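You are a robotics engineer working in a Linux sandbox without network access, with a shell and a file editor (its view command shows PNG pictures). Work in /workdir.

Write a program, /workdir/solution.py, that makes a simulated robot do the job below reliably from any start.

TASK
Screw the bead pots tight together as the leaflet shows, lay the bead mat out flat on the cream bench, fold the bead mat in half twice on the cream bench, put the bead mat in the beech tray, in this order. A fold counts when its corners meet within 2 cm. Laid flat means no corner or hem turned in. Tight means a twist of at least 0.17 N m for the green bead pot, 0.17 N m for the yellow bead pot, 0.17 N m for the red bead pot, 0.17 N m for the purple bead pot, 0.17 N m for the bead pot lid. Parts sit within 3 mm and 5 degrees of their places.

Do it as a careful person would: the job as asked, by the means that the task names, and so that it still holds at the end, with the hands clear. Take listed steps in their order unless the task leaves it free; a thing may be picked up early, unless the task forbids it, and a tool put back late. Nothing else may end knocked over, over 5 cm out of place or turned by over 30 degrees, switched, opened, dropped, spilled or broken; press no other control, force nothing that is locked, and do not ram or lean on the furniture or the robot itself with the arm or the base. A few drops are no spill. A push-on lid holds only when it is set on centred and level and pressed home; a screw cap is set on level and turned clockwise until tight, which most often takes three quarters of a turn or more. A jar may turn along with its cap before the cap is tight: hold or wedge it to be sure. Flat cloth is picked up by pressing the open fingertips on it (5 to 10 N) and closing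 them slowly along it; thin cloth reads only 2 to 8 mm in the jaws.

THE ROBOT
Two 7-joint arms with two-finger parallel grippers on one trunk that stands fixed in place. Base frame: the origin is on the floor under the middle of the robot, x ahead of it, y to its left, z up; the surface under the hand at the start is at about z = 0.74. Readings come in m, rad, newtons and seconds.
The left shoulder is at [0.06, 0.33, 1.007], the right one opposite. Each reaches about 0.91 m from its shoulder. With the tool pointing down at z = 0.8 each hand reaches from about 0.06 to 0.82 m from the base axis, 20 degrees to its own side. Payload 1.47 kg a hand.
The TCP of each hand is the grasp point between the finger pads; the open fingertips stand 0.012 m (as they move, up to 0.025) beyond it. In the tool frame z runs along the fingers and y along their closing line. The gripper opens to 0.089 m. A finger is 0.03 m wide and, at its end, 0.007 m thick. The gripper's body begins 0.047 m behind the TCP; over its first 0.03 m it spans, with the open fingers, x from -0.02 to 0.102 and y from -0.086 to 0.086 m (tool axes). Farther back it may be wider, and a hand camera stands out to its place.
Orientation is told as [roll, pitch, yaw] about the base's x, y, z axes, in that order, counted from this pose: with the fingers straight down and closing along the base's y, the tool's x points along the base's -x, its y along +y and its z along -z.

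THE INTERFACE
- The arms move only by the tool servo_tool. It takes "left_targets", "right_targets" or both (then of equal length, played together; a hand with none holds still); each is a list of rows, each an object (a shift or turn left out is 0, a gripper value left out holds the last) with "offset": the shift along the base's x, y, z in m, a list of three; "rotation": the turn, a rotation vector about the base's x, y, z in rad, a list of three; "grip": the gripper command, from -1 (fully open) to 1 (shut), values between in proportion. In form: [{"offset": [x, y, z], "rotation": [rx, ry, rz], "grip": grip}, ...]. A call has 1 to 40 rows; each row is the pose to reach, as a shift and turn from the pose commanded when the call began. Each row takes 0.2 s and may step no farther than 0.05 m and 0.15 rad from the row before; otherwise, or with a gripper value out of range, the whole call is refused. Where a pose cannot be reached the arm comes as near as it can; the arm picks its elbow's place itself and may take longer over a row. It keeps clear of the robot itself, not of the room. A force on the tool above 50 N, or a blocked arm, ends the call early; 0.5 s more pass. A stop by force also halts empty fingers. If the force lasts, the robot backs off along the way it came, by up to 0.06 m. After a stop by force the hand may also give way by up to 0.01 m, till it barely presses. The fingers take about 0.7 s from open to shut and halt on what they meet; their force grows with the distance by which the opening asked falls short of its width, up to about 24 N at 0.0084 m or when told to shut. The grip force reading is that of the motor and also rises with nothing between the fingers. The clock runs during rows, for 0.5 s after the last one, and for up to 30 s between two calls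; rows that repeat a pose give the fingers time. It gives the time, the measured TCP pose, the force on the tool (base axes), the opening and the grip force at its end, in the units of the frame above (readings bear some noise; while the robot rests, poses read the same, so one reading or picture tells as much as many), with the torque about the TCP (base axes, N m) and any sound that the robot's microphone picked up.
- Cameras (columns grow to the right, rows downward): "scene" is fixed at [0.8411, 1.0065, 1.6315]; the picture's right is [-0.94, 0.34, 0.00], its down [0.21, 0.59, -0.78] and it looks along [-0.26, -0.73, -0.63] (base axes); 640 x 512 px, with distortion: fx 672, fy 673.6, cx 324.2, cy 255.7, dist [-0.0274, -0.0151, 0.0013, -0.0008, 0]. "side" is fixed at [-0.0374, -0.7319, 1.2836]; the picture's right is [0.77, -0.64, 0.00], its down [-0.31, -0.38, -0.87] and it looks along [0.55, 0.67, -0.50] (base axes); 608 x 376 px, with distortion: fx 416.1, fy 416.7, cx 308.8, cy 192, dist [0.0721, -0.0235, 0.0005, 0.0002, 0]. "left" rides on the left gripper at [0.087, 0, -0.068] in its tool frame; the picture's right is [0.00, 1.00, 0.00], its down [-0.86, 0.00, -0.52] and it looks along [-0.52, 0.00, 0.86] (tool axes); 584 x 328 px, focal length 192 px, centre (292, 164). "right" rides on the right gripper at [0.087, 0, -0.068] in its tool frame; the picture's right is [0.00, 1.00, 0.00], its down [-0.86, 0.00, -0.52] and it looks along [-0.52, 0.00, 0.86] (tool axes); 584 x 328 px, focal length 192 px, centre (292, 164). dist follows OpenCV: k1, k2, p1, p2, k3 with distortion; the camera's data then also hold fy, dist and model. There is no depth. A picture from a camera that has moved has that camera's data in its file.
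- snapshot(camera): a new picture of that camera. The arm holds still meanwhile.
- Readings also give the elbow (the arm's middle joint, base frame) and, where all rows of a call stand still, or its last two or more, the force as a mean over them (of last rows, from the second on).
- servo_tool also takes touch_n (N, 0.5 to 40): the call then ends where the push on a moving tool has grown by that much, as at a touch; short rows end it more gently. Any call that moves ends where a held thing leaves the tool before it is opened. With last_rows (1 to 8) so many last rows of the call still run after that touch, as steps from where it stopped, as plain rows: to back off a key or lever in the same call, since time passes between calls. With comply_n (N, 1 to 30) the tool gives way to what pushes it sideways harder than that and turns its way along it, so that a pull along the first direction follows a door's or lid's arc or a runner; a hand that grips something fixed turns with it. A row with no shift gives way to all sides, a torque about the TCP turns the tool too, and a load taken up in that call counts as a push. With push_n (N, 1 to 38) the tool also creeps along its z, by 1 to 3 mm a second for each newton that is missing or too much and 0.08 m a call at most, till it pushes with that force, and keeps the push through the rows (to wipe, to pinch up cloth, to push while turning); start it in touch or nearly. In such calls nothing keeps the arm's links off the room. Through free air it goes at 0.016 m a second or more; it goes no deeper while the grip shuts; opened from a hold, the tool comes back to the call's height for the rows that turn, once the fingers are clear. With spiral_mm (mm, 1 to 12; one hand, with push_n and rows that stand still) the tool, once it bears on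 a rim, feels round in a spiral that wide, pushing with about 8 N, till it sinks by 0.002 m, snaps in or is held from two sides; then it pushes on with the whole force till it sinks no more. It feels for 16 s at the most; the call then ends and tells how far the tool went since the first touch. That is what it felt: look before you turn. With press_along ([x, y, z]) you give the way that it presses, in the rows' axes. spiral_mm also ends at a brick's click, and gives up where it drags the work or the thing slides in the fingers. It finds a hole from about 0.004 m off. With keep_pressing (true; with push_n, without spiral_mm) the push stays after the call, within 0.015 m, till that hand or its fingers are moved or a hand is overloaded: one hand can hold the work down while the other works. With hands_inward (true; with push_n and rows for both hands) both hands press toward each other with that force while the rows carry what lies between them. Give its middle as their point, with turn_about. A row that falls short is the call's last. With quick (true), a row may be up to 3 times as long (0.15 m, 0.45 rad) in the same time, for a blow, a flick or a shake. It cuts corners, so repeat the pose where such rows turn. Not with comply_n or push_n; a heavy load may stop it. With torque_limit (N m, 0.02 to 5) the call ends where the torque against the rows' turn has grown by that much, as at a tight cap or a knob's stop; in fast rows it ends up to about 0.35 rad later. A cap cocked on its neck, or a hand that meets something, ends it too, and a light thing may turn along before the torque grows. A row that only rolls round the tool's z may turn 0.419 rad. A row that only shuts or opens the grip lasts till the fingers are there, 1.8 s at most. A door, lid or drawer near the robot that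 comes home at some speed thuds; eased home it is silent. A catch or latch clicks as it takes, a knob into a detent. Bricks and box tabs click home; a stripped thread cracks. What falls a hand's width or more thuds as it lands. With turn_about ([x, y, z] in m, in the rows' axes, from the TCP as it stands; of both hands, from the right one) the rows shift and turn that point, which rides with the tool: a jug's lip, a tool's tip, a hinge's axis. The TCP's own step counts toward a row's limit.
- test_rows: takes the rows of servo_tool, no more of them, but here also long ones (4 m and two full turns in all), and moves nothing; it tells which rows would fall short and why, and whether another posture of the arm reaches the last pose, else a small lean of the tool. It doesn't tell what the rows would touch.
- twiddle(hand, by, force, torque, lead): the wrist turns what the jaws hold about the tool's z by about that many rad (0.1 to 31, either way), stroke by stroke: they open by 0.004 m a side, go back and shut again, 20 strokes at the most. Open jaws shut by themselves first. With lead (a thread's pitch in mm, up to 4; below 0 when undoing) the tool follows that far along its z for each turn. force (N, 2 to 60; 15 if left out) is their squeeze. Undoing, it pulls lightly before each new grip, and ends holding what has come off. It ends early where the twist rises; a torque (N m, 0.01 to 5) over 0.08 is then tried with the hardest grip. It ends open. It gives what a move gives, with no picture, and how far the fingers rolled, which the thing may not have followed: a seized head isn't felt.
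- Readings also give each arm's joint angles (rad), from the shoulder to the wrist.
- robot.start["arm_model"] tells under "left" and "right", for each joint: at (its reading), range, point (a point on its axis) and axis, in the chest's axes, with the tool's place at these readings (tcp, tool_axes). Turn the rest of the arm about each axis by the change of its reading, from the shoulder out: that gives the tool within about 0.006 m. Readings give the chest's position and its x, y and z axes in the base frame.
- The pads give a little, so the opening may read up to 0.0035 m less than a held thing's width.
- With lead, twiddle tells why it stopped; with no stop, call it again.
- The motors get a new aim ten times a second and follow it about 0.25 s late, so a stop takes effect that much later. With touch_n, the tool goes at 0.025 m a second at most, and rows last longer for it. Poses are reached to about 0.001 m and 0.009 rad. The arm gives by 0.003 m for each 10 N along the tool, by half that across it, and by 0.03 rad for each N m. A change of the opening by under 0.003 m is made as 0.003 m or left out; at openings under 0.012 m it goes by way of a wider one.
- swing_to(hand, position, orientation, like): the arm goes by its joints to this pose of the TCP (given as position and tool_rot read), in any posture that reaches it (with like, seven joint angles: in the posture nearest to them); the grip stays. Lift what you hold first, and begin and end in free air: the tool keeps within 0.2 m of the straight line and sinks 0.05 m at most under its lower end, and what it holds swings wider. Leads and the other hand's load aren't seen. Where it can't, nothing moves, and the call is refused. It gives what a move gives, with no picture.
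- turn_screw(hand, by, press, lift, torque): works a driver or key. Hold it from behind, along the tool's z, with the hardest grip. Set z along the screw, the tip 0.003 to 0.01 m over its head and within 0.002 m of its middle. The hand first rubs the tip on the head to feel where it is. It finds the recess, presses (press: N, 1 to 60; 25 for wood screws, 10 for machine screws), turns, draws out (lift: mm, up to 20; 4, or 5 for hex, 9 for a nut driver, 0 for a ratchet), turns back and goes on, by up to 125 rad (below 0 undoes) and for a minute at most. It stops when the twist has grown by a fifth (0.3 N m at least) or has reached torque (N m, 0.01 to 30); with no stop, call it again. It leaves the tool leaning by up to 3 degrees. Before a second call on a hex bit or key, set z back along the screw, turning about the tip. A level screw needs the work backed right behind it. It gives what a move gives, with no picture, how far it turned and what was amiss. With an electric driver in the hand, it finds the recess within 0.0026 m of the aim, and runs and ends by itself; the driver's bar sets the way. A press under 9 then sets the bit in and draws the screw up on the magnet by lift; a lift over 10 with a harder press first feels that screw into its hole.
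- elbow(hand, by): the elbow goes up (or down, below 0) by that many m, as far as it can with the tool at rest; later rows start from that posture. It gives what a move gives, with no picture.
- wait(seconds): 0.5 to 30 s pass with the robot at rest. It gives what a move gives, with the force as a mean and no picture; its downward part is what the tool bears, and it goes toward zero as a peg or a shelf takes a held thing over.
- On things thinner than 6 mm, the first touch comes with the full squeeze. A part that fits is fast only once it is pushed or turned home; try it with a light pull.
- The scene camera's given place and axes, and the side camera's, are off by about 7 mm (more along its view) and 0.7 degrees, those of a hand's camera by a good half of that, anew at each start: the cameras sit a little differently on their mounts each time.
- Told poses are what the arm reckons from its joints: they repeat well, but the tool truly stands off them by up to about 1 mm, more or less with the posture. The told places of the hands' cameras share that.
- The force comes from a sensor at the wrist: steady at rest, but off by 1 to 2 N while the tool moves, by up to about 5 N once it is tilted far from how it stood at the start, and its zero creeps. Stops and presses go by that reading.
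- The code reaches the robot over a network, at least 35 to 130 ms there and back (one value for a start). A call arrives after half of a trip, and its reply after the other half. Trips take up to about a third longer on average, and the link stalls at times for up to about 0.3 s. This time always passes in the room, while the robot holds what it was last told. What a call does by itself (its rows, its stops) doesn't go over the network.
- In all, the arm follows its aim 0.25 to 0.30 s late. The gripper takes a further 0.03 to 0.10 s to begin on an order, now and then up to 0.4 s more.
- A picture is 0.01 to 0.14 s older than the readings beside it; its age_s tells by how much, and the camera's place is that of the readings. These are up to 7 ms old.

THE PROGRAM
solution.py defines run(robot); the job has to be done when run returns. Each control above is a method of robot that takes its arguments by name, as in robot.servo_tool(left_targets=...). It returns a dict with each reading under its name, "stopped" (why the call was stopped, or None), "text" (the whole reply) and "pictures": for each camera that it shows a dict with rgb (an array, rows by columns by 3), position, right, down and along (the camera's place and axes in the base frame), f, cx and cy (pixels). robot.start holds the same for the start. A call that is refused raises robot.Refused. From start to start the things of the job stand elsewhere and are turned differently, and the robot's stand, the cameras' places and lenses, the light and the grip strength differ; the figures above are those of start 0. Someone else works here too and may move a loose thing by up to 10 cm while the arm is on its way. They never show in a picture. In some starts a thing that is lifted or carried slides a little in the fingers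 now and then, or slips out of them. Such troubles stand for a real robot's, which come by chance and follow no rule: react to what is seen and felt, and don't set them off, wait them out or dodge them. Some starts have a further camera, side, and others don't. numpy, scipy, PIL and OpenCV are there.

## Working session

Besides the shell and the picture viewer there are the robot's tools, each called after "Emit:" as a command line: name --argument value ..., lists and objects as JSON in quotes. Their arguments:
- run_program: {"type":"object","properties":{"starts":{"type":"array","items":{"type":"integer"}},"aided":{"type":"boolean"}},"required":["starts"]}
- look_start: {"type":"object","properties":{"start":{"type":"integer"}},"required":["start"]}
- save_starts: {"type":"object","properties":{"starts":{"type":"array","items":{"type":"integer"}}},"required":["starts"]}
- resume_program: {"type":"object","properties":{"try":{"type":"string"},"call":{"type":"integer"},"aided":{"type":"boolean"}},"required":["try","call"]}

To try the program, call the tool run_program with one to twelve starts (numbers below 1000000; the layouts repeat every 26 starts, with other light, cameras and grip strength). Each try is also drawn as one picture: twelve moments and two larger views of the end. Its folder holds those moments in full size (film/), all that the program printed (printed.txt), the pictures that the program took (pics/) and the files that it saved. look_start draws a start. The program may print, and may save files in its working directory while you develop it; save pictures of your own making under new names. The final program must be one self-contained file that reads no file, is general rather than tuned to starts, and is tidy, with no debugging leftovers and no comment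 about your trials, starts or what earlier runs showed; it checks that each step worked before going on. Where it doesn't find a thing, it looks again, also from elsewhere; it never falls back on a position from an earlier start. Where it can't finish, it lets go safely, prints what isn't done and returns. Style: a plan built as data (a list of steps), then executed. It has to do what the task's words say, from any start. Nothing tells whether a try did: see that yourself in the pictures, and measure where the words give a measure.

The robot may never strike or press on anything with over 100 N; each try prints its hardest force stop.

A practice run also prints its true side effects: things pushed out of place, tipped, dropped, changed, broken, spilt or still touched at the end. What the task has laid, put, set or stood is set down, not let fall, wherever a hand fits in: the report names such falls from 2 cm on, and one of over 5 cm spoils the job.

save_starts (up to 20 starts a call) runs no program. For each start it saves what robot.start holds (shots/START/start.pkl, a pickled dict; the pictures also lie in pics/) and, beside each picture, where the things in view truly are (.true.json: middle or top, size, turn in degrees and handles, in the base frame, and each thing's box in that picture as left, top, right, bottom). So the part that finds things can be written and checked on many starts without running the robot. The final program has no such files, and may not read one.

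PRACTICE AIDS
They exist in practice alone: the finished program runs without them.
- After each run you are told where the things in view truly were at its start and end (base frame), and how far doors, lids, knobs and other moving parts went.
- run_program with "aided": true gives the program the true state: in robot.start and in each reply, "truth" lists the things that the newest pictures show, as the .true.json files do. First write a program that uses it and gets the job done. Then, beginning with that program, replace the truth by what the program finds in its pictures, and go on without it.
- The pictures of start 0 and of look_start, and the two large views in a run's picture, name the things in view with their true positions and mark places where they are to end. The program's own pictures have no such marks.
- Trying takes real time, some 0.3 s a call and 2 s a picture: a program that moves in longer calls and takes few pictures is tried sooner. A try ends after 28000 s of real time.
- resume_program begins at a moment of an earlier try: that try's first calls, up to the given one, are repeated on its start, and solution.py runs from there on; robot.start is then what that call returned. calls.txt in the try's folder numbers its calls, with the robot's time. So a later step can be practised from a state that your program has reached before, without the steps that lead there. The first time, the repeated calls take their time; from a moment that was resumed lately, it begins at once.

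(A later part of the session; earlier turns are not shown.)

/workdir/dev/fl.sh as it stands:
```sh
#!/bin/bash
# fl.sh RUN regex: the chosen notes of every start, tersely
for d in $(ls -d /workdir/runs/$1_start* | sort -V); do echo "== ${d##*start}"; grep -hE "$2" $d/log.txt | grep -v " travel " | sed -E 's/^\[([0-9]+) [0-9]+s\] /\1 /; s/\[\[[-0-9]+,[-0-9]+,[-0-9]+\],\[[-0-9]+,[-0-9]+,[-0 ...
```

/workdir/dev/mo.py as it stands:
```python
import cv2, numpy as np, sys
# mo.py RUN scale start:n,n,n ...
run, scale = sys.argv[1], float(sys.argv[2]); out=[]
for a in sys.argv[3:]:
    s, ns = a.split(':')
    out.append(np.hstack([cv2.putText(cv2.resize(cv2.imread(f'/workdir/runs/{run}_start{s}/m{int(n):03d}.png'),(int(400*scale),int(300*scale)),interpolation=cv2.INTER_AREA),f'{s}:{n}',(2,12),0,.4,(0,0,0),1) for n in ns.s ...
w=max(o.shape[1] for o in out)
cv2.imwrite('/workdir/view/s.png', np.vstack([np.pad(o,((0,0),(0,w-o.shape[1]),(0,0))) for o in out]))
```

Emit:
run_program --starts '[2,3,6,17,22,23,13,12,8,11,19,18]' --aided true

```text
start 2: the program ran to its end; ended at 639 s after 347 calls; force stops 2, the hardest at 50 N; side effects: none; picture: runs/077_start2/film.png
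truly, at the start (base frame, m): blue bead pot middle [0.668, 0.109, 0.756], turned 114.0 degrees; green bead pot middle [0.621, -0.128, 0.756], turned 78.0 degrees; yellow bead pot middle [0.643, 0.021, 0.756], turned -63.0 degrees; red bead pot middle [0.664, 0.211, 0.756], turned -163.0 degrees; purple bead pot middle [0.708, -0.067, 0.756], turned -142.0 degrees; bead pot lid middle [0.889, 0.181, 0.747], turned 157.0 degrees; bead mat middle [0.476, 0.213, 0.756], its own corners [[0.436, 0.335, 0.76], [0.511, 0.237, 0.75], [0.395, 0.079, 0.746], [0.574, 0.27, 0.741]], 35% lying open; cream bench top [0.687, -0.09, 0.74], turned -90.0 degrees; beech tray top [0.605, -0.342, 0.745], turned -82.0 degrees
truly, at the end (base frame, m): blue bead pot middle [0.579, 0.487, 0.756], turned 109.0 degrees; green bead pot middle [0.634, -0.665, 0.756], turned 99.0 degrees; yellow bead pot middle [0.703, 0.487, 0.756], turned -29.0 degrees; red bead pot middle [0.646, 0.487, 0.756], turned -171.0 degrees; purple bead pot middle [0.57, -0.668, 0.756], turned 153.0 degrees; bead pot lid middle [0.719, 0.447, 0.761], turned 102.0 degrees; bead mat middle [0.577, -0.34, 0.749], its own corners [[0.511, -0.279, 0.758], [0.513, -0.247, 0.746], [0.512, -0.247, 0.759], [0.514, -0.277, 0.757]], 28% lying open; cream bench top [0.687, -0.09, 0.74], turned -90.0 degrees; beech tray top [0.606, -0.344, 0.745], turned -82.0 degrees; beech tray middle [0.606, -0.344, 0.752], turned -82.0 degrees; bead pot leaflet middle [0.868, -0.098, 0.873], turned -90.0 degrees

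start 3: the program ran to its end; ended at 781 s after 403 calls; force stops 3, the hardest at 50 N; side effects: bm mat is still touched; picture: runs/077_start3/film.png
truly, at the start (base frame, m): blue bead pot middle [0.586, -0.075, 0.756], turned -98.0 degrees; green bead pot middle [0.694, -0.182, 0.756], turned -168.0 degrees; yellow bead pot middle [0.716, -0.08, 0.756], turned 20.0 degrees; red bead pot middle [0.596, -0.255, 0.756], turned -42.0 degrees; purple bead pot middle [0.69, -0.378, 0.756], turned -164.0 degrees; bead pot lid middle [0.71, 0.155, 0.747], turned -143.0 degrees; bead mat middle [0.479, 0.052, 0.755], its own corners [[0.543, 0.172, 0.741], [0.522, 0.071, 0.741], [0.475, 0.009, 0.767], [0.555, 0.026, 0.741]], 28% lying open; cream bench top [0.687, -0.19, 0.74], turned -90.0 degrees; beech tray top [0.642, -0.579, 0.745], turned -73.0 degrees
truly, at the end (base frame, m): blue bead pot middle [0.724, 0.386, 0.756], turned -114.0 degrees; green bead pot middle [0.436, -0.769, 0.756], turned -171.0 degrees; yellow bead pot middle [0.521, -0.709, 0.756], turned -34.0 degrees; red bead pot middle [0.564, -0.765, 0.756], turned -81.0 degrees; purple bead pot middle [0.502, -0.767, 0.756], turned -164.0 degrees; bead pot lid middle [0.663, 0.385, 0.747], turned -139.0 degrees; bead mat middle [0.474, -0.005, 0.948], its own corners [[0.423, 0.157, 1.018], [0.449, -0.152, 0.934], [0.472, -0.145, 0.903], [0.487, 0.147, 0.849]], 29% lying open; cream bench top [0.687, -0.19, 0.74], turned -90.0 degrees; beech tray top [0.646, -0.58, 0.745], turned -72.0 degrees; bead pot leaflet middle [0.881, -0.19, 0.873], turned -90.0 degrees
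Laying the bead mat out again: a hand cannot get at the edge of the bead mat.
RuntimeError: dev time cap

start 6: the program ran to its end; ended at 780 s after 439 calls; force stops 2, the hardest at 50 N; side effects: none; picture: runs/077_start6/film.png
truly, at the start (base frame, m): blue bead pot middle [0.617, 0.024, 0.756], turned -98.0 degrees; green bead pot middle [0.53, -0.075, 0.756], turned -45.0 degrees; yellow bead pot middle [0.623, 0.273, 0.756], turned -58.0 degrees; red bead pot middle [0.6, 0.109, 0.756], turned -76.0 degrees; purple bead pot middle [0.619, -0.123, 0.756], turned -105.0 degrees; bead pot lid middle [0.51, 0.072, 0.747], turned -37.0 degrees; bead mat middle [0.411, 0.301, 0.756], its own corners [[0.393, 0.424, 0.759], [0.455, 0.324, 0.745], [0.415, 0.253, 0.768], [0.493, 0.348, 0.741]], 28% lying open; cream bench top [0.587, -0.04, 0.74], turned -90.0 degrees; beech tray top [0.518, -0.37, 0.745], turned -101.0 degrees; bead pot leaflet middle [0.781, -0.04, 0.873], turned -90.0 degrees; beech tray middle [0.518, -0.37, 0.752], turned -101.0 degrees
truly, at the end (base frame, m): blue bead pot middle [0.567, 0.54, 0.756], turned -135.0 degrees; green bead pot middle [0.659, -0.615, 0.756], turned -79.0 degrees; yellow bead pot middle [0.705, 0.475, 0.756], turned -63.0 degrees; red bead pot middle [0.635, 0.535, 0.756], turned -79.0 degrees; purple bead pot middle [0.594, -0.615, 0.756], turned -156.0 degrees; bead pot lid middle [0.69, 0.535, 0.747], turned -17.0 degrees; bead mat middle [0.459, 0.001, 0.742], its own corners [[0.339, 0.184, 0.744], [0.331, -0.169, 0.741], [0.58, -0.178, 0.741], [0.54, 0.161, 0.741]], 94% lying open; cream bench top [0.587, -0.04, 0.74], turned -90.0 degrees; beech tray top [0.518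, -0.37, 0.745], turned -101.0 degrees; bead pot leaflet middle [0.781, -0.04, 0.873], turned -90.0 degrees; beech tray middle [0.518, -0.37, 0.752], turned -101.0 degrees
RuntimeError: dev time cap

start 17: the program ran to its end; ended at 782 s after 410 calls; force stops 3, the hardest at 50 N; side effects: none; picture: runs/077_start17/film.png
truly, at the start (base frame, m): blue bead pot middle [0.623, 0.126, 0.756], turned 9.0 degrees; green bead pot middle [0.586, -0.302, 0.756], turned 84.0 degrees; yellow bead pot middle [0.566, -0.129, 0.756], turned 167.0 degrees; red bead pot middle [0.578, -0.002, 0.756], turned -123.0 degrees; purple bead pot middle [0.546, -0.222, 0.756], turned -15.0 degrees; bead pot lid middle [0.605, 0.204, 0.747], turned -147.0 degrees; bead mat middle [0.41, 0.077, 0.756], its own corners [[0.451, 0.189, 0.747], [0.455, 0.076, 0.752], [0.368, 0.045, 0.775], [0.509, 0.097, 0.741]], 29% lying open; cream bench top [0.587, -0.14, 0.74], turned -90.0 degrees; beech tray top [0.554, -0.531, 0.745], turned -96.0 degrees; bead pot leaflet middle [0.781, -0.14, 0.873], turned -90.0 degrees
truly, at the end (base frame, m): blue bead pot middle [0.59, 0.44, 0.756], turned 6.0 degrees; green bead pot middle [0.479, -0.707, 0.756], turned 99.0 degrees; yellow bead pot middle [0.54, -0.713, 0.756], turned 171.0 degrees; red bead pot middle [0.717, 0.441, 0.756], turned -83.0 degrees; purple bead pot middle [0.603, -0.71, 0.756], turned -8.0 degrees; bead pot lid middle [0.652, 0.442, 0.747], turned -130.0 degrees; bead mat middle [0.416, 0.008, 0.745], its own corners [[0.506, -0.171, 0.742], [0.546, 0.169, 0.744], [0.316, 0.105, 0.741], [0.29, -0.149, 0.741]], 82% lying open; cream bench top [0.587, -0.14, 0.74], turned -90.0 degrees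; beech tray top [0.554, -0.531, 0.745], turned -96.0 degrees; bead pot leaflet middle [0.781, -0.14, 0.873], turned -90.0 degrees
RuntimeError: dev time cap

start 22: the program ran to its end; ended at 785 s after 411 calls; force stops 0; side effects: bm mat is still touched; picture: runs/077_start22/film.png
truly, at the start (base frame, m): blue bead pot middle [0.556, -0.064, 0.756], turned 85.0 degrees; green bead pot middle [0.535, -0.203, 0.756], turned 103.0 degrees; yellow bead pot middle [0.604, 0.233, 0.756], turned -150.0 degrees; red bead pot middle [0.469, -0.09, 0.756], turned 167.0 degrees; purple bead pot middle [0.525, 0.021, 0.756], turned -99.0 degrees; bead pot lid middle [0.536, 0.145, 0.747], turned -20.0 degrees; bead mat middle [0.373, 0.22, 0.755], its own corners [[0.402, 0.361, 0.742], [0.403, 0.237, 0.742], [0.378, 0.174, 0.778], [0.469, 0.24, 0.741]], 31% lying open; cream bench top [0.537, -0.09, 0.74], turned -90.0 degrees; beech tray top [0.418, -0.386, 0.745], turned -90.0 degrees; bead pot leaflet middle [0.73, -0.076, 0.873], turned -90.0 degrees; beech tray middle [0.418, -0.386, 0.752], turned -90.0 degrees
truly, at the end (base frame, m): blue bead pot middle [0.659, -0.61, 0.756], turned 81.0 degrees; green bead pot middle [0.508, -0.666, 0.756], turned 99.0 degrees; yellow bead pot middle [0.639, 0.485, 0.756], turned -151.0 degrees; red bead pot middle [0.636, -0.668, 0.756], turned -171.0 degrees; purple bead pot middle [0.578, -0.668, 0.756], turned -98.0 degrees; bead pot lid middle [0.701, 0.485, 0.747], turned 22.0 degrees; bead mat middle [0.415, -0.013, 0.744], its own corners [[0.526, -0.092, 0.741], [0.527, 0.131, 0.743], [0.3, 0.16, 0.741], [0.332, -0.145, 0.745]], 76% lying open; cream bench top [0.537, -0.09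, 0.74], turned -90.0 degrees; beech tray top [0.418, -0.386, 0.745], turned -90.0 degrees; bead pot leaflet middle [0.73, -0.076, 0.873], turned -90.0 degrees; beech tray middle [0.418, -0.386, 0.752], turned -90.0 degrees
RuntimeError: dev time cap

start 23: the program ran to its end; ended at 781 s after 415 calls; force stops 1, the hardest at 50 N; side effects: bm mat is still touched; picture: runs/077_start23/film.png
truly, at the start (base frame, m): blue bead pot middle [0.55, -0.062, 0.756], turned 51.0 degrees; green bead pot middle [0.633, -0.023, 0.756], turned 21.0 degrees; yellow bead pot middle [0.603, 0.06, 0.756], turned -82.0 degrees; red bead pot middle [0.647, -0.124, 0.756], turned 78.0 degrees; purple bead pot middle [0.734, -0.186, 0.756], turned 19.0 degrees; bead pot lid middle [0.697, 0.23, 0.747], turned -74.0 degrees; bead mat middle [0.516, 0.267, 0.757], its own corners [[0.55, 0.408, 0.746], [0.554, 0.275, 0.741], [0.507, 0.217, 0.78], [0.601, 0.283, 0.741]], 31% lying open; cream bench top [0.687, -0.04, 0.74], turned -90.0 degrees; beech tray top [0.589, -0.41, 0.745], turned -74.0 degrees; beech tray middle [0.589, -0.41, 0.752], turned -74.0 degrees
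truly, at the end (base frame, m): blue bead pot middle [0.662, -0.621, 0.756], turned 63.0 degrees; green bead pot middle [0.604, -0.625, 0.756], turned 16.0 degrees; yellow bead pot middle [0.693, 0.531, 0.756], turned -46.0 degrees; red bead pot middle [0.534, -0.62, 0.756], turned 82.0 degrees; purple bead pot middle [0.675, -0.566, 0.756], turned -68.0 degrees; bead pot lid middle [0.627, 0.53, 0.747], turned -75.0 degrees; bead mat middle [0.553, -0.422, 0.752], its own corners [[0.463, -0.37, 0.746], [0.478, -0.377, 0.767], [0.47, -0.356, 0.75], [0.465, -0.372, 0.755]], 26% lying open; cream bench top [0.687, -0.04, 0.74], turned -90.0 degrees; beech tray top [0.589, -0.409, 0.745], turned -74.0 degrees; beech tray middle [0.589, -0.409, 0.752], turned -74.0 degrees
RuntimeError: dev time cap

start 13: the program ran to its end; ended at 785 s after 404 calls; force stops 1, the hardest at 50 N; side effects: bm mat is still touched; picture: runs/077_start13/film.png
truly, at the start (base frame, m): blue bead pot middle [0.735, -0.088, 0.756], turned 75.0 degrees; green bead pot middle [0.569, -0.136, 0.756], turned -124.0 degrees; yellow bead pot middle [0.681, 0.145, 0.756], turned -92.0 degrees; red bead pot middle [0.738, -0.28, 0.756], turned 175.0 degrees; purple bead pot middle [0.599, -0.248, 0.756], turned 120.0 degrees; bead pot lid middle [0.646, 0.037, 0.747], turned 33.0 degrees; bead mat middle [0.51, 0.161, 0.758], its own corners [[0.494, 0.287, 0.765], [0.547, 0.178, 0.745], [0.504, 0.123, 0.776], [0.55, 0.215, 0.762]], 25% lying open; cream bench top [0.687, -0.14, 0.74], turned -90.0 degrees; beech tray top [0.617, -0.514, 0.745], turned -94.0 degrees
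truly, at the end (base frame, m): blue bead pot middle [0.626, -0.678, 0.756], turned -8.0 degrees; green bead pot middle [0.593, -0.728, 0.756], turned -105.0 degrees; yellow bead pot middle [0.656, 0.428, 0.756], turned -85.0 degrees; red bead pot middle [0.47, -0.725, 0.756], turned 111.0 degrees; purple bead pot middle [0.538, -0.731, 0.756], turned 118.0 degrees; bead pot lid middle [0.716, 0.425, 0.747], turned 93.0 degrees; bead mat middle [0.534, -0.203, 1.028], its own corners [[0.523, -0.137, 1.156], [0.495, -0.137, 0.882], [0.516, -0.179, 0.842], [0.52, -0.154, 1.129]], 10% lying open; cream bench top [0.687, -0.14, 0.74], turned -90.0 degrees; beech tray top [0.612, -0.442, 0.745], turned -98.0 degrees; beech tray middle [0.612, -0.442, 0.752], turned -98.0 degrees
Laying the bead mat out again: the end of the bead mat could not be taken.
Laying the bead mat out again: the end of the bead mat could not be taken.
RuntimeError: dev time cap

start 12: the program ran to its end; ended at 782 s after 407 calls; force stops 2, the hardest at 50 N; side effects: bm mat is still touched; picture: runs/077_start12/film.png
truly, at the start (base frame, m): blue bead pot middle [0.65, 0.034, 0.756], turned 87.0 degrees; green bead pot middle [0.614, -0.092, 0.756], turned -127.0 degrees; yellow bead pot middle [0.699, 0.273, 0.756], turned -32.0 degrees; red bead pot middle [0.618, 0.114, 0.756], turned -32.0 degrees; purple bead pot middle [0.725, 0.039, 0.756], turned -106.0 degrees; bead pot lid middle [0.855, 0.272, 0.747], turned -128.0 degrees; bead mat middle [0.482, 0.24, 0.757], its own corners [[0.438, 0.358, 0.755], [0.514, 0.264, 0.749], [0.418, 0.111, 0.78], [0.562, 0.306, 0.741]], 31% lying open; cream bench top [0.687, -0.04, 0.74], turned -90.0 degrees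; beech tray top [0.659, -0.433, 0.745], turned -76.0 degrees
truly, at the end (base frame, m): blue bead pot middle [0.632, 0.545, 0.756], turned 148.0 degrees; green bead pot middle [0.66, -0.609, 0.756], turned -111.0 degrees; yellow bead pot middle [0.571, 0.542, 0.756], turned -38.0 degrees; red bead pot middle [0.688, 0.539, 0.756], turned -34.0 degrees; purple bead pot middle [0.705, 0.475, 0.756], turned -48.0 degrees; bead pot lid middle [0.503, 0.553, 0.747], turned -176.0 degrees; bead mat middle [0.592, 0.01, 0.744], its own corners [[0.655, -0.172, 0.741], [0.632, 0.145, 0.769], [0.494, 0.136, 0.749], [0.492, -0.129, 0.758]], 70% lying open; cream bench top [0.687, -0.04, 0.74], turned -90.0 degrees; beech tray top [0.659, -0.433, 0.745], turned -76.0 degrees; bead pot leaflet middle [0.88, -0.042, 0.873], turned -90.0 degrees; beech tray middle [0.659, -0.433, 0.752], turned -76.0 degrees
RuntimeError: dev time cap

start 8: the program ran to its end; ended at 782 s after 409 calls; force stops 2, the hardest at 50 N; side effects: none; picture: runs/077_start8/film.png
truly, at the start (base frame, m): blue bead pot middle [0.589, -0.109, 0.756], turned -90.0 degrees; green bead pot middle [0.447, 0.023, 0.756], turned 141.0 degrees; yellow bead pot middle [0.595, 0.112, 0.756], turned 94.0 degrees; red bead pot middle [0.685, 0.299, 0.756], turned -110.0 degrees; purple bead pot middle [0.6, -0.199, 0.756], turned 6.0 degrees; bead pot lid middle [0.547, -0.022, 0.747], turned 167.0 degrees; bead mat middle [0.498, 0.227, 0.758], its own corners [[0.525, 0.357, 0.741], [0.528, 0.238, 0.754], [0.513, 0.171, 0.786], [0.573, 0.285, 0.741]], 29% lying open; cream bench top [0.587, -0.04, 0.74], turned -90.0 degrees; beech tray top [0.439, -0.409, 0.745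], turned -82.0 degrees; beech tray middle [0.439, -0.409, 0.752], turned -82.0 degrees; bead pot leaflet middle [0.781, -0.04, 0.873], turned -90.0 degrees
truly, at the end (base frame, m): blue bead pot middle [0.599, -0.616, 0.756], turned -88.0 degrees; green bead pot middle [0.695, 0.535, 0.756], turned 127.0 degrees; yellow bead pot middle [0.636, 0.537, 0.756], turned 63.0 degrees; red bead pot middle [0.573, 0.539, 0.756], turned -101.0 degrees; purple bead pot middle [0.533, -0.625, 0.756], turned 6.0 degrees; bead pot lid middle [0.654, -0.615, 0.747], turned 130.0 degrees; bead mat middle [0.455, -0.059, 0.745], its own corners [[0.388, 0.007, 0.742], [0.389, 0.027, 0.741], [0.399, 0.031, 0.751], [0.39, 0.008, 0.741]], 27% lying open; cream bench top [0.587, -0.04, 0.74], turned -90.0 degrees; beech tray top [0.438, -0.411, 0.745], turned -82.0 degrees; bead pot leaflet middle [0.781, -0.04, 0.873], turned -90.0 degrees; beech tray middle [0.438, -0.411, 0.752], turned -82.0 degrees
RuntimeError: dev time cap

start 11: the program ran to its end; ended at 781 s after 415 calls; force stops 2, the hardest at 50 N; side effects: bm mat is still touched; picture: runs/077_start11/film.png
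truly, at the start (base frame, m): blue bead pot middle [0.634, -0.041, 0.756], turned 82.0 degrees; green bead pot middle [0.413, -0.046, 0.756], turned -60.0 degrees; yellow bead pot middle [0.555, 0.132, 0.756], turned -67.0 degrees; red bead pot middle [0.584, 0.042, 0.756], turned 88.0 degrees; purple bead pot middle [0.526, -0.113, 0.756], turned 71.0 degrees; bead pot lid middle [0.619, 0.237, 0.747], turned -8.0 degrees; bead mat middle [0.47, 0.307, 0.758], its own corners [[0.419, 0.42, 0.754], [0.502, 0.33, 0.75], [0.48, 0.265, 0.771], [0.494, 0.382, 0.741]], 26% lying open; cream bench top [0.587, -0.04, 0.74], turned -90.0 degrees; beech tray top [0.48, -0.381, 0.745], turned -86.0 degrees; beech tray middle [0.48, -0.381, 0.752], turned -86.0 degrees; bead pot leaflet middle [0.781, -0.04, 0.873], turned -90.0 degrees
truly, at the end (base frame, m): blue bead pot middle [0.531, -0.628, 0.756], turned 9.0 degrees; green bead pot middle [0.656, -0.625, 0.756], turned -45.0 degrees; yellow bead pot middle [0.697, 0.526, 0.756], turned -43.0 degrees; red bead pot middle [0.639, 0.531, 0.756], turned 90.0 degrees; purple bead pot middle [0.594, -0.624, 0.756], turned 76.0 degrees; bead pot lid middle [0.569, 0.525, 0.747], turned -52.0 degrees; bead mat middle [0.471, 0.01, 0.747], its own corners [[0.482, 0.177, 0.746], [0.44, -0.03, 0.76], [0.479, -0.201, 0.757], [0.36, 0.084, 0.741]], 43% lying open; cream bench top [0.587, -0.04, 0.74], turned -90.0 degrees; beech tray top [0.48, -0.383, 0.745], turned -86.0 degrees; beech tray middle [0.48, -0.383, 0.752], turned -86.0 degrees; bead pot leaflet middle [0.781, -0.04, 0.873], turned -90.0 degrees
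RuntimeError: dev time cap

start 19: the program ran to its end; ended at 780 s after 406 calls; force stops 1, the hardest at 50 N; side effects: bm mat is still touched; picture: runs/077_start19/film.png
truly, at the start (base frame, m): blue bead pot middle [0.461, -0.171, 0.756], turned 96.0 degrees; green bead pot middle [0.57, -0.153, 0.756], turned 47.0 degrees; yellow bead pot middle [0.586, 0.099, 0.756], turned 69.0 degrees; red bead pot middle [0.616, 0.021, 0.756], turned -76.0 degrees; purple bead pot middle [0.506, -0.058, 0.756], turned 168.0 degrees; bead pot lid middle [0.756, 0.263, 0.747], turned -169.0 degrees; bead mat middle [0.471, 0.231, 0.756], its own corners [[0.511, 0.368, 0.742], [0.507, 0.243, 0.75], [0.47, 0.18, 0.767], [0.555, 0.252, 0.741]], 30% lying open; cream bench top [0.587, -0.04, 0.74], turned -90.0 degrees; beech tray top [0.456, -0.407, 0.745], turned -104.0 degrees; beech tray middle [0.456, -0.407, 0.752], turned -104.0 degrees; bead pot leaflet middle [0.781, -0.04, 0.873], turned -90.0 degrees
truly, at the end (base frame, m): blue bead pot middle [0.669, -0.609, 0.756], turned 117.0 degrees; green bead pot middle [0.542, -0.611, 0.756], turned 51.0 degrees; yellow bead pot middle [0.692, 0.539, 0.756], turned 24.0 degrees; red bead pot middle [0.634, 0.541, 0.756], turned -71.0 degrees; purple bead pot middle [0.604, -0.611, 0.756], turned 161.0 degrees; bead pot lid middle [0.569, 0.541, 0.747], turned -123.0 degrees; bead mat middle [0.623, -0.03, 0.93], its own corners [[0.584, 0.152, 0.993], [0.593, -0.146, 0.983], [0.61, -0.189, 0.815], [0.563, -0.061, 0.984]], 29% lying open; cream bench top [0.587, -0.04, 0.74], turned -90.0 degrees; beech tray top [0.456, -0.405, 0.745], turned -104.0 degrees; bead pot leaflet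 middle [0.781, -0.04, 0.873], turned -90.0 degrees; beech tray middle [0.456, -0.405, 0.752], turned -104.0 degrees
RuntimeError: dev time cap

start 18: the program ran to its end; ended at 780 s after 371 calls; force stops 0; side effects: none; picture: runs/077_start18/film.png
truly, at the start (base frame, m): blue bead pot middle [0.523, 0.714, 0.756], turned -55.0 degrees; green bead pot middle [0.495, 0.56, 0.756], turned -172.0 degrees; yellow bead pot middle [0.574, 0.608, 0.756], turned 93.0 degrees; red bead pot middle [0.413, 0.455, 0.756], turned 64.0 degrees; purple bead pot middle [0.568, 0.361, 0.756], turned 25.0 degrees; bead pot lid middle [0.609, 0.702, 0.747], turned 17.0 degrees; bead mat middle [0.363, 0.722, 0.757], its own corners [[0.408, 0.85, 0.773], [0.404, 0.735, 0.741], [0.35, 0.687, 0.772], [0.43, 0.74, 0.741]], 28% lying open; cream bench top [0.537, 0.41, 0.74], turned -90.0 degrees; beech tray top [0.479, 0.02, 0.745], turned -109.0 degrees; beech tray middle [0.479, 0.02, 0.752], turned -109.0 degrees; bead pot leaflet middle [0.731, 0.41, 0.873], turned -90.0 degrees
truly, at the end (base frame, m): blue bead pot middle [0.396, 0.901, 0.756], turned -90.0 degrees; green bead pot middle [0.341, 0.93, 0.756], turned -169.0 degrees; yellow bead pot middle [0.5, 0.826, 0.756], turned 10.0 degrees; red bead pot middle [0.281, 0.956, 0.756], turned 47.0 degrees; purple bead pot middle [0.449, 0.864, 0.756], turned 115.0 degrees; bead pot lid middle [0.29, 0.895, 0.747], turned 16.0 degrees; bead mat middle [0.398, 0.505, 0.749], its own corners [[0.373, 0.507, 0.741], [0.451, 0.316, 0.748], [0.398, 0.404, 0.741], [0.382, 0.669, 0.745]], 49% lying open; cream bench top [0.537, 0.41, 0.74], turned -90.0 degrees; beech tray top [0.479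, 0.02, 0.745], turned -109.0 degrees; bead pot leaflet middle [0.731, 0.41, 0.873], turned -90.0 degrees; beech tray middle [0.479, 0.02, 0.752], turned -109.0 degrees
RuntimeError: dev time cap
```

```bash
cd /workdir/dev; ./fl.sh 077 "STEP fold the bead mat once|lopsided|drawn|folded\?|SETBACK|\] end |scooped|\] off |\] pin |\] laid \[|in tray " 400 | sed -E 's/folded\? (\[[^]]*\]) [0-9.]+ [0-9]+/F \1/; s/STEP fold the bead mat once/ONCE/' | cut -c1-105;  for d in $(ls -d /workdir/runs/077_start* | sort -V); do echo -n "${d##*start}:"; grep "STEP fold the bead mat once" $d/log.txt | sed -E 's/^\[[0-9]+ ([0-9]+)s.*/\1/' | paste -sd, | tr '\n' ' '; done
```

```text
== 2
240 ONCE
257 lopsided [3. 2.] [-6,6]
260 drawn L[-6,3,2]R[-6,7,4] rim b32/19 t24/23
266 F [-4.2 3.4] L[-2,5,5]R[-2,7,1] GAP 7
274 end overhang 0.0236 held 0.0174 rim b23/30 t16/31
282 scooped right 0.0027 [-0.3 0.8 2.3] L[-2,5,5]R[-1,6,-2] rim b17/34 t11/32
287 off Q[[-2,4,1],[-2,-4,14],[-2,0,17]] top 31
301 F [2.7 4.7] Q[[-2,5,1],[-2,-2,12],[-2,1,14]] GAP 14
322 pin 0.55 [0.1 0.3 0.5] 0.0267 Q[[-2,5,1],[-2,-2,12],[-2,1,14]]
329 scooped right 0.0051 [0.1 2.2 2.4] Q[[-2,5,1],[-2,-3,13],[-2,-1,15]] 
333 laid [ 0. -0.3 0.2] Q[[-1,0,13],[-1,-30,11],[-4,-32,12]]
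339 in tray -0.0037
339 F [19.6 3. ] Q[[-1,0,13],[-1,-30,11],[-4,-32,12]] GAP 34
== 3
327 ONCE
344 lopsided [1. 3.] [-6,11]
347 drawn L[-8,2,5]R[-14,12,-3] rim b31/27 t16/24
352 F [18.5 8.5] L[1,12,-1]R[-14,12,-2] GAP 19
359 end overhang 0.0279 held 0.0193 rim b25/29 t9/27
361 SETBACK a hand cannot get at the edge of the bead mat
== 6
== 8
138 ONCE
155 lopsided [2. 7.] [0,1]
158 drawn L[-5,6,2]R[-17,8,8] rim b32/19 t22/27
164 F [-0.2 6.9] L[-5,6,2]R[-15,8,12] GAP 21
172 end overhang 0.0195 held 0.018 rim b26/20 t16/32
180 scooped right 0.0029 [1.5 2.5 6.9] L[-4,6,2]R[-15,7,-3] rim b22/38 t13/35
185 off Q[[-4,6,1],[0,9,6],[11,12,8]] top 20
198 F [2. 7.9] Q[[-4,5,1],[0,9,5],[12,12,8]] GAP 19
221 pin 0.55 [ 0.1 -0.8 2.1] 0.0266 Q[[-4,5,1],[0,8,5],[11,12,8]]
228 scooped right 0.0085 [1.9 1.4 1.6] Q[[-4,5,1],[0,8,5],[11,12,8]] 
232 laid [2. 0.6 1.5] Q[[-3,3,2],[2,3,7],[4,-3,8]]
237 in tray -0.0222
237 F [6.9 4.4] Q[[-3,3,2],[2,3,7],[4,-3,8]] GAP 11
328 ONCE
345 lopsided [6. 4.] [3,6]
348 drawn L[-2,1,3]R[-10,8,10] rim b32/17 t23/27
354 F [-1.9 8.3] L[-1,0,3]R[-8,8,11] GAP 16
362 end overhang 0.0223 held 0.023 rim b28/18 t19/29
370 scooped right 0.0044 [2.7 1. 3.4] L[-1,0,3]R[-16,11,-2] rim b34/39 t21/37
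375 off Q[[-1,-1,1],[-1,18,0],[9,23,10]] top 19
388 F [6. 8.4] Q[[-2,-1,1],[-1,19,0],[9,23,10]] GAP 28
== 11
139 ONCE
156 lopsided [0. 2.] [-3,3]
159 drawn L[-3,5,2]R[-7,6,14] rim b35/11 t28/25
165 F [-1.4 6.2] L[-2,4,2]R[-6,7,14] GAP 17
173 end overhang 0.0256 held 0.0224 rim b31/15 t24/29
181 scooped right 0.0028 [-0.8 0.5 3.6] L[-2,4,2]R[-7,9,7] rim b28/33 t18/40
186 off Q[[-1,5,2],[2,0,3],[3,3,13]] top 31
199 F [2.7 6.7] Q[[-2,4,2],[1,-1,3],[3,3,11]] GAP 12
222 pin 0.55 [-0.4 0.8 1.7] 0.0264 Q[[-2,5,2],[1,0,3],[3,3,11]]
229 scooped right 0.0064 [-0.7 1.4 -0.2] Q[[-2,5,2],[-1,-6,3],[0,-7,10]] 
233 laid [-0.8 -0.5 -0.5] Q[[0,3,5],[-1,-29,4],[-4,-35,9]]
239 in tray -0.0128
239 F [21.2 5.4] Q[[0,3,5],[-1,-29,4],[-4,-35,9]] GAP 38
== 12
== 13
177 ONCE
194 lopsided [4. 2.] [-1,1]
197 drawn L[-4,5,4]R[-9,6,9] rim b35/14 t30/23
202 F [17.1 8.3] L[-4,5,4]R[-8,3,12] GAP 15
209 end overhang 0.025 held 0.0166 rim b30/15 t27/27
216 scooped right 0 [ 0.6 -0.1 -0.1] L[-4,4,4]R[-3,-5,7] rim b-4/6 t1/13
216 SETBACK the end of the bead mat could not be taken
345 ONCE
362 lopsided [-2. 4.] [0,-1]
365 drawn L[-4,-2,0]R[-5,4,5] rim b35/18 t31/23
371 F [-3.7 6.9] L[-3,-1,1]R[-5,5,5] GAP 9
379 end overhang 0.0254 held 0.0223 rim b32/23 t27/28
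387 scooped right 0 [0.7 0.3 0.8] L[-3,-1,1]R[-3,1,3] rim b-4/6 t-5/9
387 SETBACK the end of the bead mat could not be taken
== 17
== 18
== 19
139 ONCE
156 lopsided [5. 7.] [0,4]
159 drawn L[-1,0,3]R[-13,10,8] rim b34/7 t27/15
165 F [2.6 3.5] L[-2,-1,3]R[-11,9,10] GAP 17
173 end overhang 0.0208 held 0.0202 rim b28/11 t22/21
183 scooped right 0.0032 [-0.1 1.4 4.4] L[-2,-1,3]R[-6,7,8] rim b25/29 t19/37
188 off Q[[-2,-1,2],[1,1,11],[6,0,12]] top 29
201 F [5.5 6.2] Q[[-2,-1,2],[1,1,10],[5,1,11]] GAP 12
224 pin 0.55 [ 0.5 -0.4 1.8] 0.0271 Q[[-2,-1,2],[1,1,10],[6,0,11]]
231 scooped right 0.0035 [0.4 1.5 3.1] Q[[-2,-1,3],[0,-1,11],[4,-3,12]] 
235 laid [0. 0.4 0.1] Q[[0,-1,4],[0,-26,7],[-3,-32,8]]
241 in tray -0.0078
241 F [21.7 4.7] Q[[-1,-2,4],[0,-26,7],[-2,-33,8]] GAP 34
== 22
== 23
319 ONCE
336 lopsided [0. 1.] [12,-2]
339 drawn L[3,-7,12]R[-3,1,18] rim b20/22 t18/40
345 F [-1. 5.] L[4,-6,13]R[-5,7,17] GAP 19
353 end overhang 0.0201 held 0.0177 rim b18/26 t10/43
361 scooped right 0.0027 [0. 0.6 2.4] L[4,-6,13]R[-3,0,3] rim b18/33 t17/36
366 off Q[[-1,-6,5],[4,17,1],[8,8,21]] top 22
380 F [5.1 7.5] Q[[-1,-5,5],[4,17,2],[8,11,18]] GAP 23
401 pin 0.55 [-0.2 -0.2 2.2] 0.027 Q[[-1,-5,5],[3,17,2],[8,11,18]]
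408 scooped right 0.0129 [ 0.1 1.7 -1.1] Q[[-2,-5,5],[3,17,2],[7,9,19]] 
412 laid [ 0.5 -0.8 -0.8] Q[[2,-2,9],[9,13,4],[14,-9,21]]
2:458 3:645 6: 8:276,642 11:275 12: 13:361,670 17: 18: 19:270 22: 23:612 
```

```bash
cd /workdir/dev; grep -h -B14 "dragged" /workdir/runs/073_start*/log.txt | grep -E "folded\?|dragged" | cut -c1-120; rm -f /workdir/view/s.png; python3 mo.py 077 0.75 13:202,214,371,385 2:327,339 11:227,239 ; grep -E "\] tray| ! " /workdir/runs/077_start13/log.txt | cut -c1-150 | tail -8; awk -F'[[ ]' '$2>=359 && $2<=361' /workdir/runs/077_start3/log.txt | cut -c1-250
```

```text
[411 800s] folded? [13.5 22.3] 0.273 23 Q[[0,1,2],[-4,-1,14],[-27,-32,13]] GAP 44
[428 826s] dragged 18 Q[[-2,0,1],[-1,-1,32],[-28,-24,15]] GAP 40
[513 785s] dragged 11 Q[[6,1,1],[9,1,20],[-11,-25,17]] GAP 35
[550 842s] folded? [11.3  6.5] 0.265 9 Q[[-2,2,3],[9,-4,5],[-11,-30,21]] GAP 38
[568 869s] dragged 18 Q[[-3,0,4],[11,-2,6],[-10,-21,18]] GAP 31
[573 927s] folded? [17.1 11.4] 0.27 13 Q[[4,0,6],[9,-7,6],[-9,-33,2]] GAP 36
[590 950s] dragged 20 Q[[5,1,6],[11,-6,14],[-11,-22,3]] GAP 29
[13 18s]   ! elbow None ['left hand out of reach, approached as far as the arm can: row 1']
[23 40s]   ! servo_tool stopped in row 15 (right hand): the force on the tool passed its limit at 50 N (the readings are from after the stop); the com
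[180 365s] tray [ 0.618 -0.514] -0.07 [0.617, -0.514, 0.752] -94.0
[198 401s]   ! servo_tool None ['left hand out of reach, approached as far as the arm can: row 6 (row 6: the arm is stretched; short by 0.006 m and 0.
[199 402s]   ! servo_tool None ['left hand out of reach, approached as far as the arm can: row 2 (row 2: the arm is stretched; short by 0.025 m and 0.
[348 674s] tray [ 0.614 -0.468] -0.105 [0.614, -0.468, 0.752] -96.0
[366 715s]   ! servo_tool None ['left hand out of reach, approached as far as the arm can: row 7 (row 7: the arm is stretched; short by 0.004 m and 0.
[359 703s] end overhang 0.0279 held 0.0193 rim b25/29 t9/27
[359 703s] travel right [([0.592, -0.525, 0.866], -3.0)]
[360 707s]   ! servo_tool None ['right hand out of reach, approached as far as the arm can: row 13 (row 13: the arm is stretched; short by 0.001 m and 0.052 rad)']
[360 707s]    travel end [ 0.335  -0.431   1.0591] [-0.354  1.218  0.016  0.365  0.021  2.086 -1.78 ]
[361 708s]   ! servo_tool None ['right hand out of reach, approached as far as the arm can: row 1 (row 1: the arm is stretched; short by 0.005 m and 0.087 rad)']
[361 708s] SETBACK a hand cannot get at the edge of the bead mat
[361 708s] STEP lay the bead mat out flat
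[361 708s] travel right [([0.619, -0.341, 0.99], -0.0)]
```

View /workdir/view/s.png

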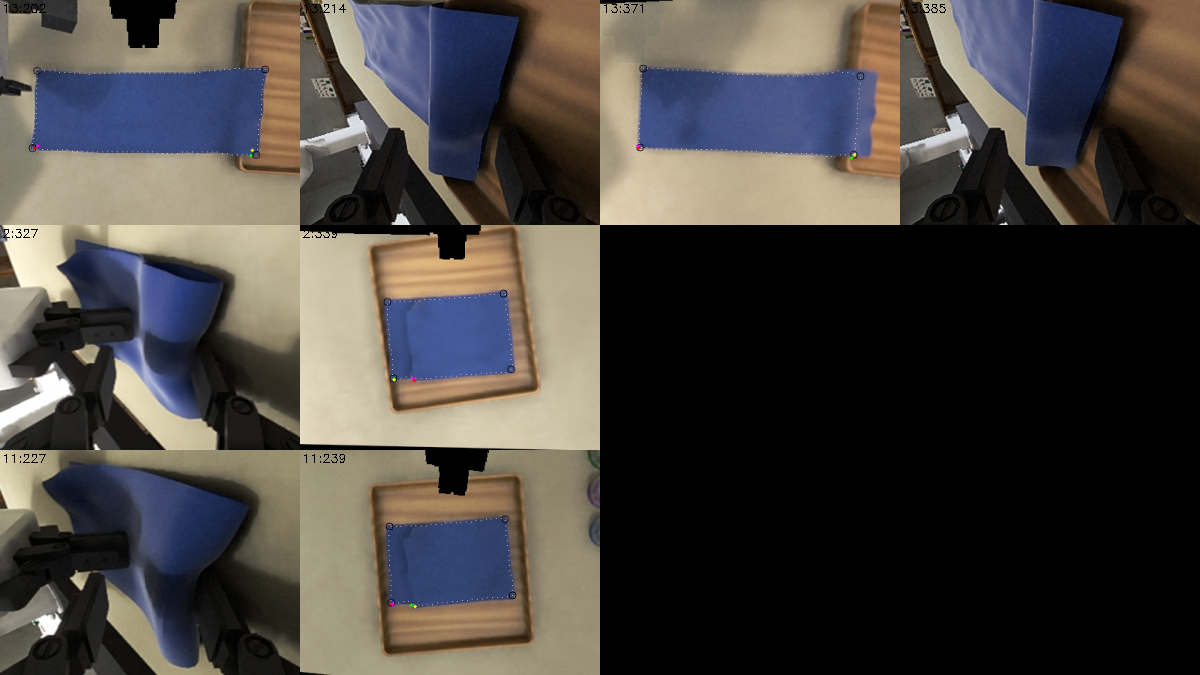

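```bash
cd /workdir/dev; cat > acts.py <<'E'
import re,sys,glob
for run in sys.argv[1:]:
  for d in sorted(glob.glob(f'/workdir/runs/{run}_start*'),key=lambda d:int(d.split('start')[1])):
    out=[];share=None
    for l in open(d+'/log.txt'):
        m=re.match(r'\[(\d+) (\d+)s\] (.*)',l)
        if not m: continue
        n,t,s=m.groups()
        if s.startswith('flat?'): share=round(100*float(s.split()[1]))
        elif s.startswith('ACT'): out.append(f"{share}{s.split()[1][:2].replace('di','D').replace('he','H').replace('sm','s').replace('sc','C').replace('br','b').replace('fe','F')}")
        elif s.startswith('setback'): out[-1]+='!'+{'slipped':'s','pinched':'p','bunched':'b','follow':'f','get at':'g','far end':'e','free way':'w'}[next(k for k in ('slipped','pinched','bunched','follow','get at','far end','free way') if k in s)]
        elif s.startswith('STEP fold the bead mat once'): out.append(f'{share}=OK@{t}')
        elif s.startswith('STEP lay the'): out.append(f'|{t}:')
    print(run,d.split('start')[1],' '.join(out))
E
python3 acts.py 067 073 075 077
```

```text
067 0 |416: 29D 43H 92s 96s 96=OK@597 |744: 27F 31D 57H 84H 91b 91H 84H 93b 92C 99s 100=OK@1150 |1235: 33D
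067 2 |398: 34D!f 24D!g 27D 51H 88b 88C 100=OK@710 |804: 32D 34D 51H 86H 97b 98C 73H 95s 98=OK@1240 |1272: 88H
067 3 |334: 28D 59H 81H 88b 86H 92b 92H 92b 93C 69D 44H 70H 84H 86b 86H 95s 98s 99b 99s 98s 98s 99D 44H 84D
067 7 |370: 29D 54H 91b 100C 72H 98=OK@617 |756: 27D 23H 39H 68H 83H 100b 101C 72D!s 41H 61H 90b 90H
067 9 |365: 24D 32H 38D 51H 75H 100=OK@712 |872: 27F 34D 59H 87b 91H 90b 92C 82H 99s 101s 101=OK@1274
067 10 |263: 22D 37D 46H 70H 70H 73H 73D 48H 78H 94b 84H 96b 98C 74H 95s 99=OK@1008 |1134: 26D
067 12 |361: 31D 36D 57H 75H 86H 98s 100s 100=OK@724 |758: 88H 100s 102b 102C 79H 92s 100=OK@938 |966: 87H!s 34D 56H 90b 97H 98s 101H 100=OK@1270
067 13 |407: 24D 51H 96b 99H 95b 96H 96b 96C 73H 96b 97D 49H 62H 72H 99s 99=OK@1056
067 15 |416: 25D 47H 73H 78H 78H 86b 90D 50H 82H 95b 99H 94s 99=OK@1004 |1220: 24D
067 18 |371: 29D!p 42D 50H 33D 34D!s 23D 57H 99s 101=OK@951 |1039: 28D!b 23D!g 23D!g 26D!g 27D!g 27D!g
067 19 |357: 31D 48H 96s 97s 97s 98H 94s 96s 96s 96H 96s 99=OK@728 |880: 27F 37D 59H 76H 96s 96H 97s 98s 99s 101=OK@1230
067 21 |47: 24D 61H 89b 86H 93H 89b 92s 96H 98s 99=OK@384 |484: 28D 38D 56H 64H 55D 58H 39D!g 39D 60H 87s 87H 92H!p 81H 83D 39D
073 1 |486: 27D 54H 80H 87s 92s 94s 94H 96s 97s 96s 96H 94s 98s 99s 100D
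073 4 |404: 37D 55H 100=OK@558 |669: 26D!b 23D 50H 76H 95b 98H!g 98H!g 98D 60H 95b 99C 82H 88H
073 5 |654: 24D 46H 75H!p 75H!p 76H!g 75D 52H 66H 50D 57H
073 6 |351: 28D 31H 43H 100s 101b 101C 77H 97s 99=OK@678
073 8 |360: 28D 50H 44D 43H 90H 99s 101=OK@758
073 11 |342: 27D 53H 53D 56H 78H 98s 99=OK@729
073 14 |452: 27D 56H 94H 93b 92H 97s 99s 99s 98H 94s 96s 96D 52H 98b 99s 101=OK@1028 |1198: 29F 33D
073 16 |205: 23D 67H!g 65D 55H 77H 96s 98s 99s 99H 101=OK@623 |835: 28F 35D 33H 34D 31H 30D 29D
073 17 |358: 28D 53H 85H 97b 101s 102=OK@584 |793: 27F 33D 62H 91b 94C 71H 98s 101=OK@1072 |1104: 90s 100=OK@1132 |1243: 24D
073 18 |372: 29D 40H 94s
073 20 |363: 24D 34H 53H 56D!g 56H 65H 74H 76H 97b 98D!s 42H 65H 98s 98s 100H 100b 100s 98=OK@1046 |1162: 26D
073 21 |499: 24D 49H 89H 90s 89H 91s 94s 95s 95H 93s 93D 55H 72H 82H 95s 99=OK@1137 |1238: 31D
075 0 |116: 28D 61H 51D 51H 49D 56H 95b 93H 100b 100s 101=OK@634 |854: 25F 29D
075 2 |119: 34D 54H 92s 99=OK@293 |506: 27F 31D 58H 85H 95b 98H!s 38D
075 3 |102: 28D 43H 90s 97=OK@285 |514: 25F 32D 59H 91b 93H 98b 100H 92b 91C 69H
075 4 |107: 37D 34H 70H 79D 49H 55H 50D 55H 72H 100=OK@674
075 6 |110: 29D 53H 77H 99=OK@311 |528: 26F 34D 56H 98=OK@710
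075 7 |115: 29D 54H 89b 90C 80H 92s 102H!s 38D 57H 93s 94s 100=OK@606 |832: 22D!b 24D
075 9 |118: 24D 60D 56H 52D 58H 56D 60H 89b 89C!s 36H 89b 90H 93s 93H 94s 95D
075 12 |100: 30D 33H 68H 74H 70H 79D 48H!s 90s 96s 99=OK@537 |742: 27F 30D 56H
075 13 |140: 24D 47H 90b 96C 74H 99s 99=OK@399 |618: 24F 29D 56H 95b 98C 74H 97s
075 17 |98: 28D 25H!s 33D 62H 94s 99=OK@374 |586: 26F 29D 45H 89b 96C 79H!s 29D
075 22 |101: 30D 56H 88b 95C 64H 97s 99=OK@376 |598: 24F 31D 31H 80H 100=OK@810
075 23 |105: 31D 56H 88H 97b 97C 83H 99s 101=OK@413 |626: 28F 35D 50H 38D
077 2 |103: 34D 29H!p 29D!s 46H 57H 81H 97b 99H 100=OK@458
077 3 |99: 28D 62H 79H 97b 99H 94s 98s 98b 98s 98b 99s 98b 98s 97s 97s 98H 100s 100=OK@645 |708: 53H 51H
077 6 |101: 29D 26H 63H 87b 85H 84H 90s!g 90D 56H 85H 92s 94s 94H 99s 99s 99s 99H 96b
077 8 |104: 28D 53H 98s 101=OK@276 |457: 27F 32D 60H 99=OK@642
077 11 |107: 27D 58H 91s 101=OK@275 |454: 29F 35D 27H 37H 46H 40D
077 12 |104: 30D 31H 75D 59H 76D 36H 45D 57H 93b 98H 96b 99C 75H
077 13 |102: 24D 37D 40H 88s 99=OK@361 |432: 48H 47D 53H 98b 98s 99s 99=OK@670 |748: 46D
077 17 |98: 28D 30D!s 24D 44H 55H 56D 42H 45D 61H 76H 80H 79H
077 18 |132: 28D!p 34D 59H 41D 61H 88b 89H!f 50D!p 51D!p
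077 19 |108: 31D 61H 95s 100=OK@270 |456: 30F 32D 55H 63H 64D 54H
077 22 |112: 30D 53H 92s 94s 95s 95H 96s 96s 96s 96H 99b 99s 98b 97H 97b 97D 55H 76H
077 23 |106: 31D 62H 96b 97H!s 45D 52H 90b 98C 68H 70H 100=OK@612
```

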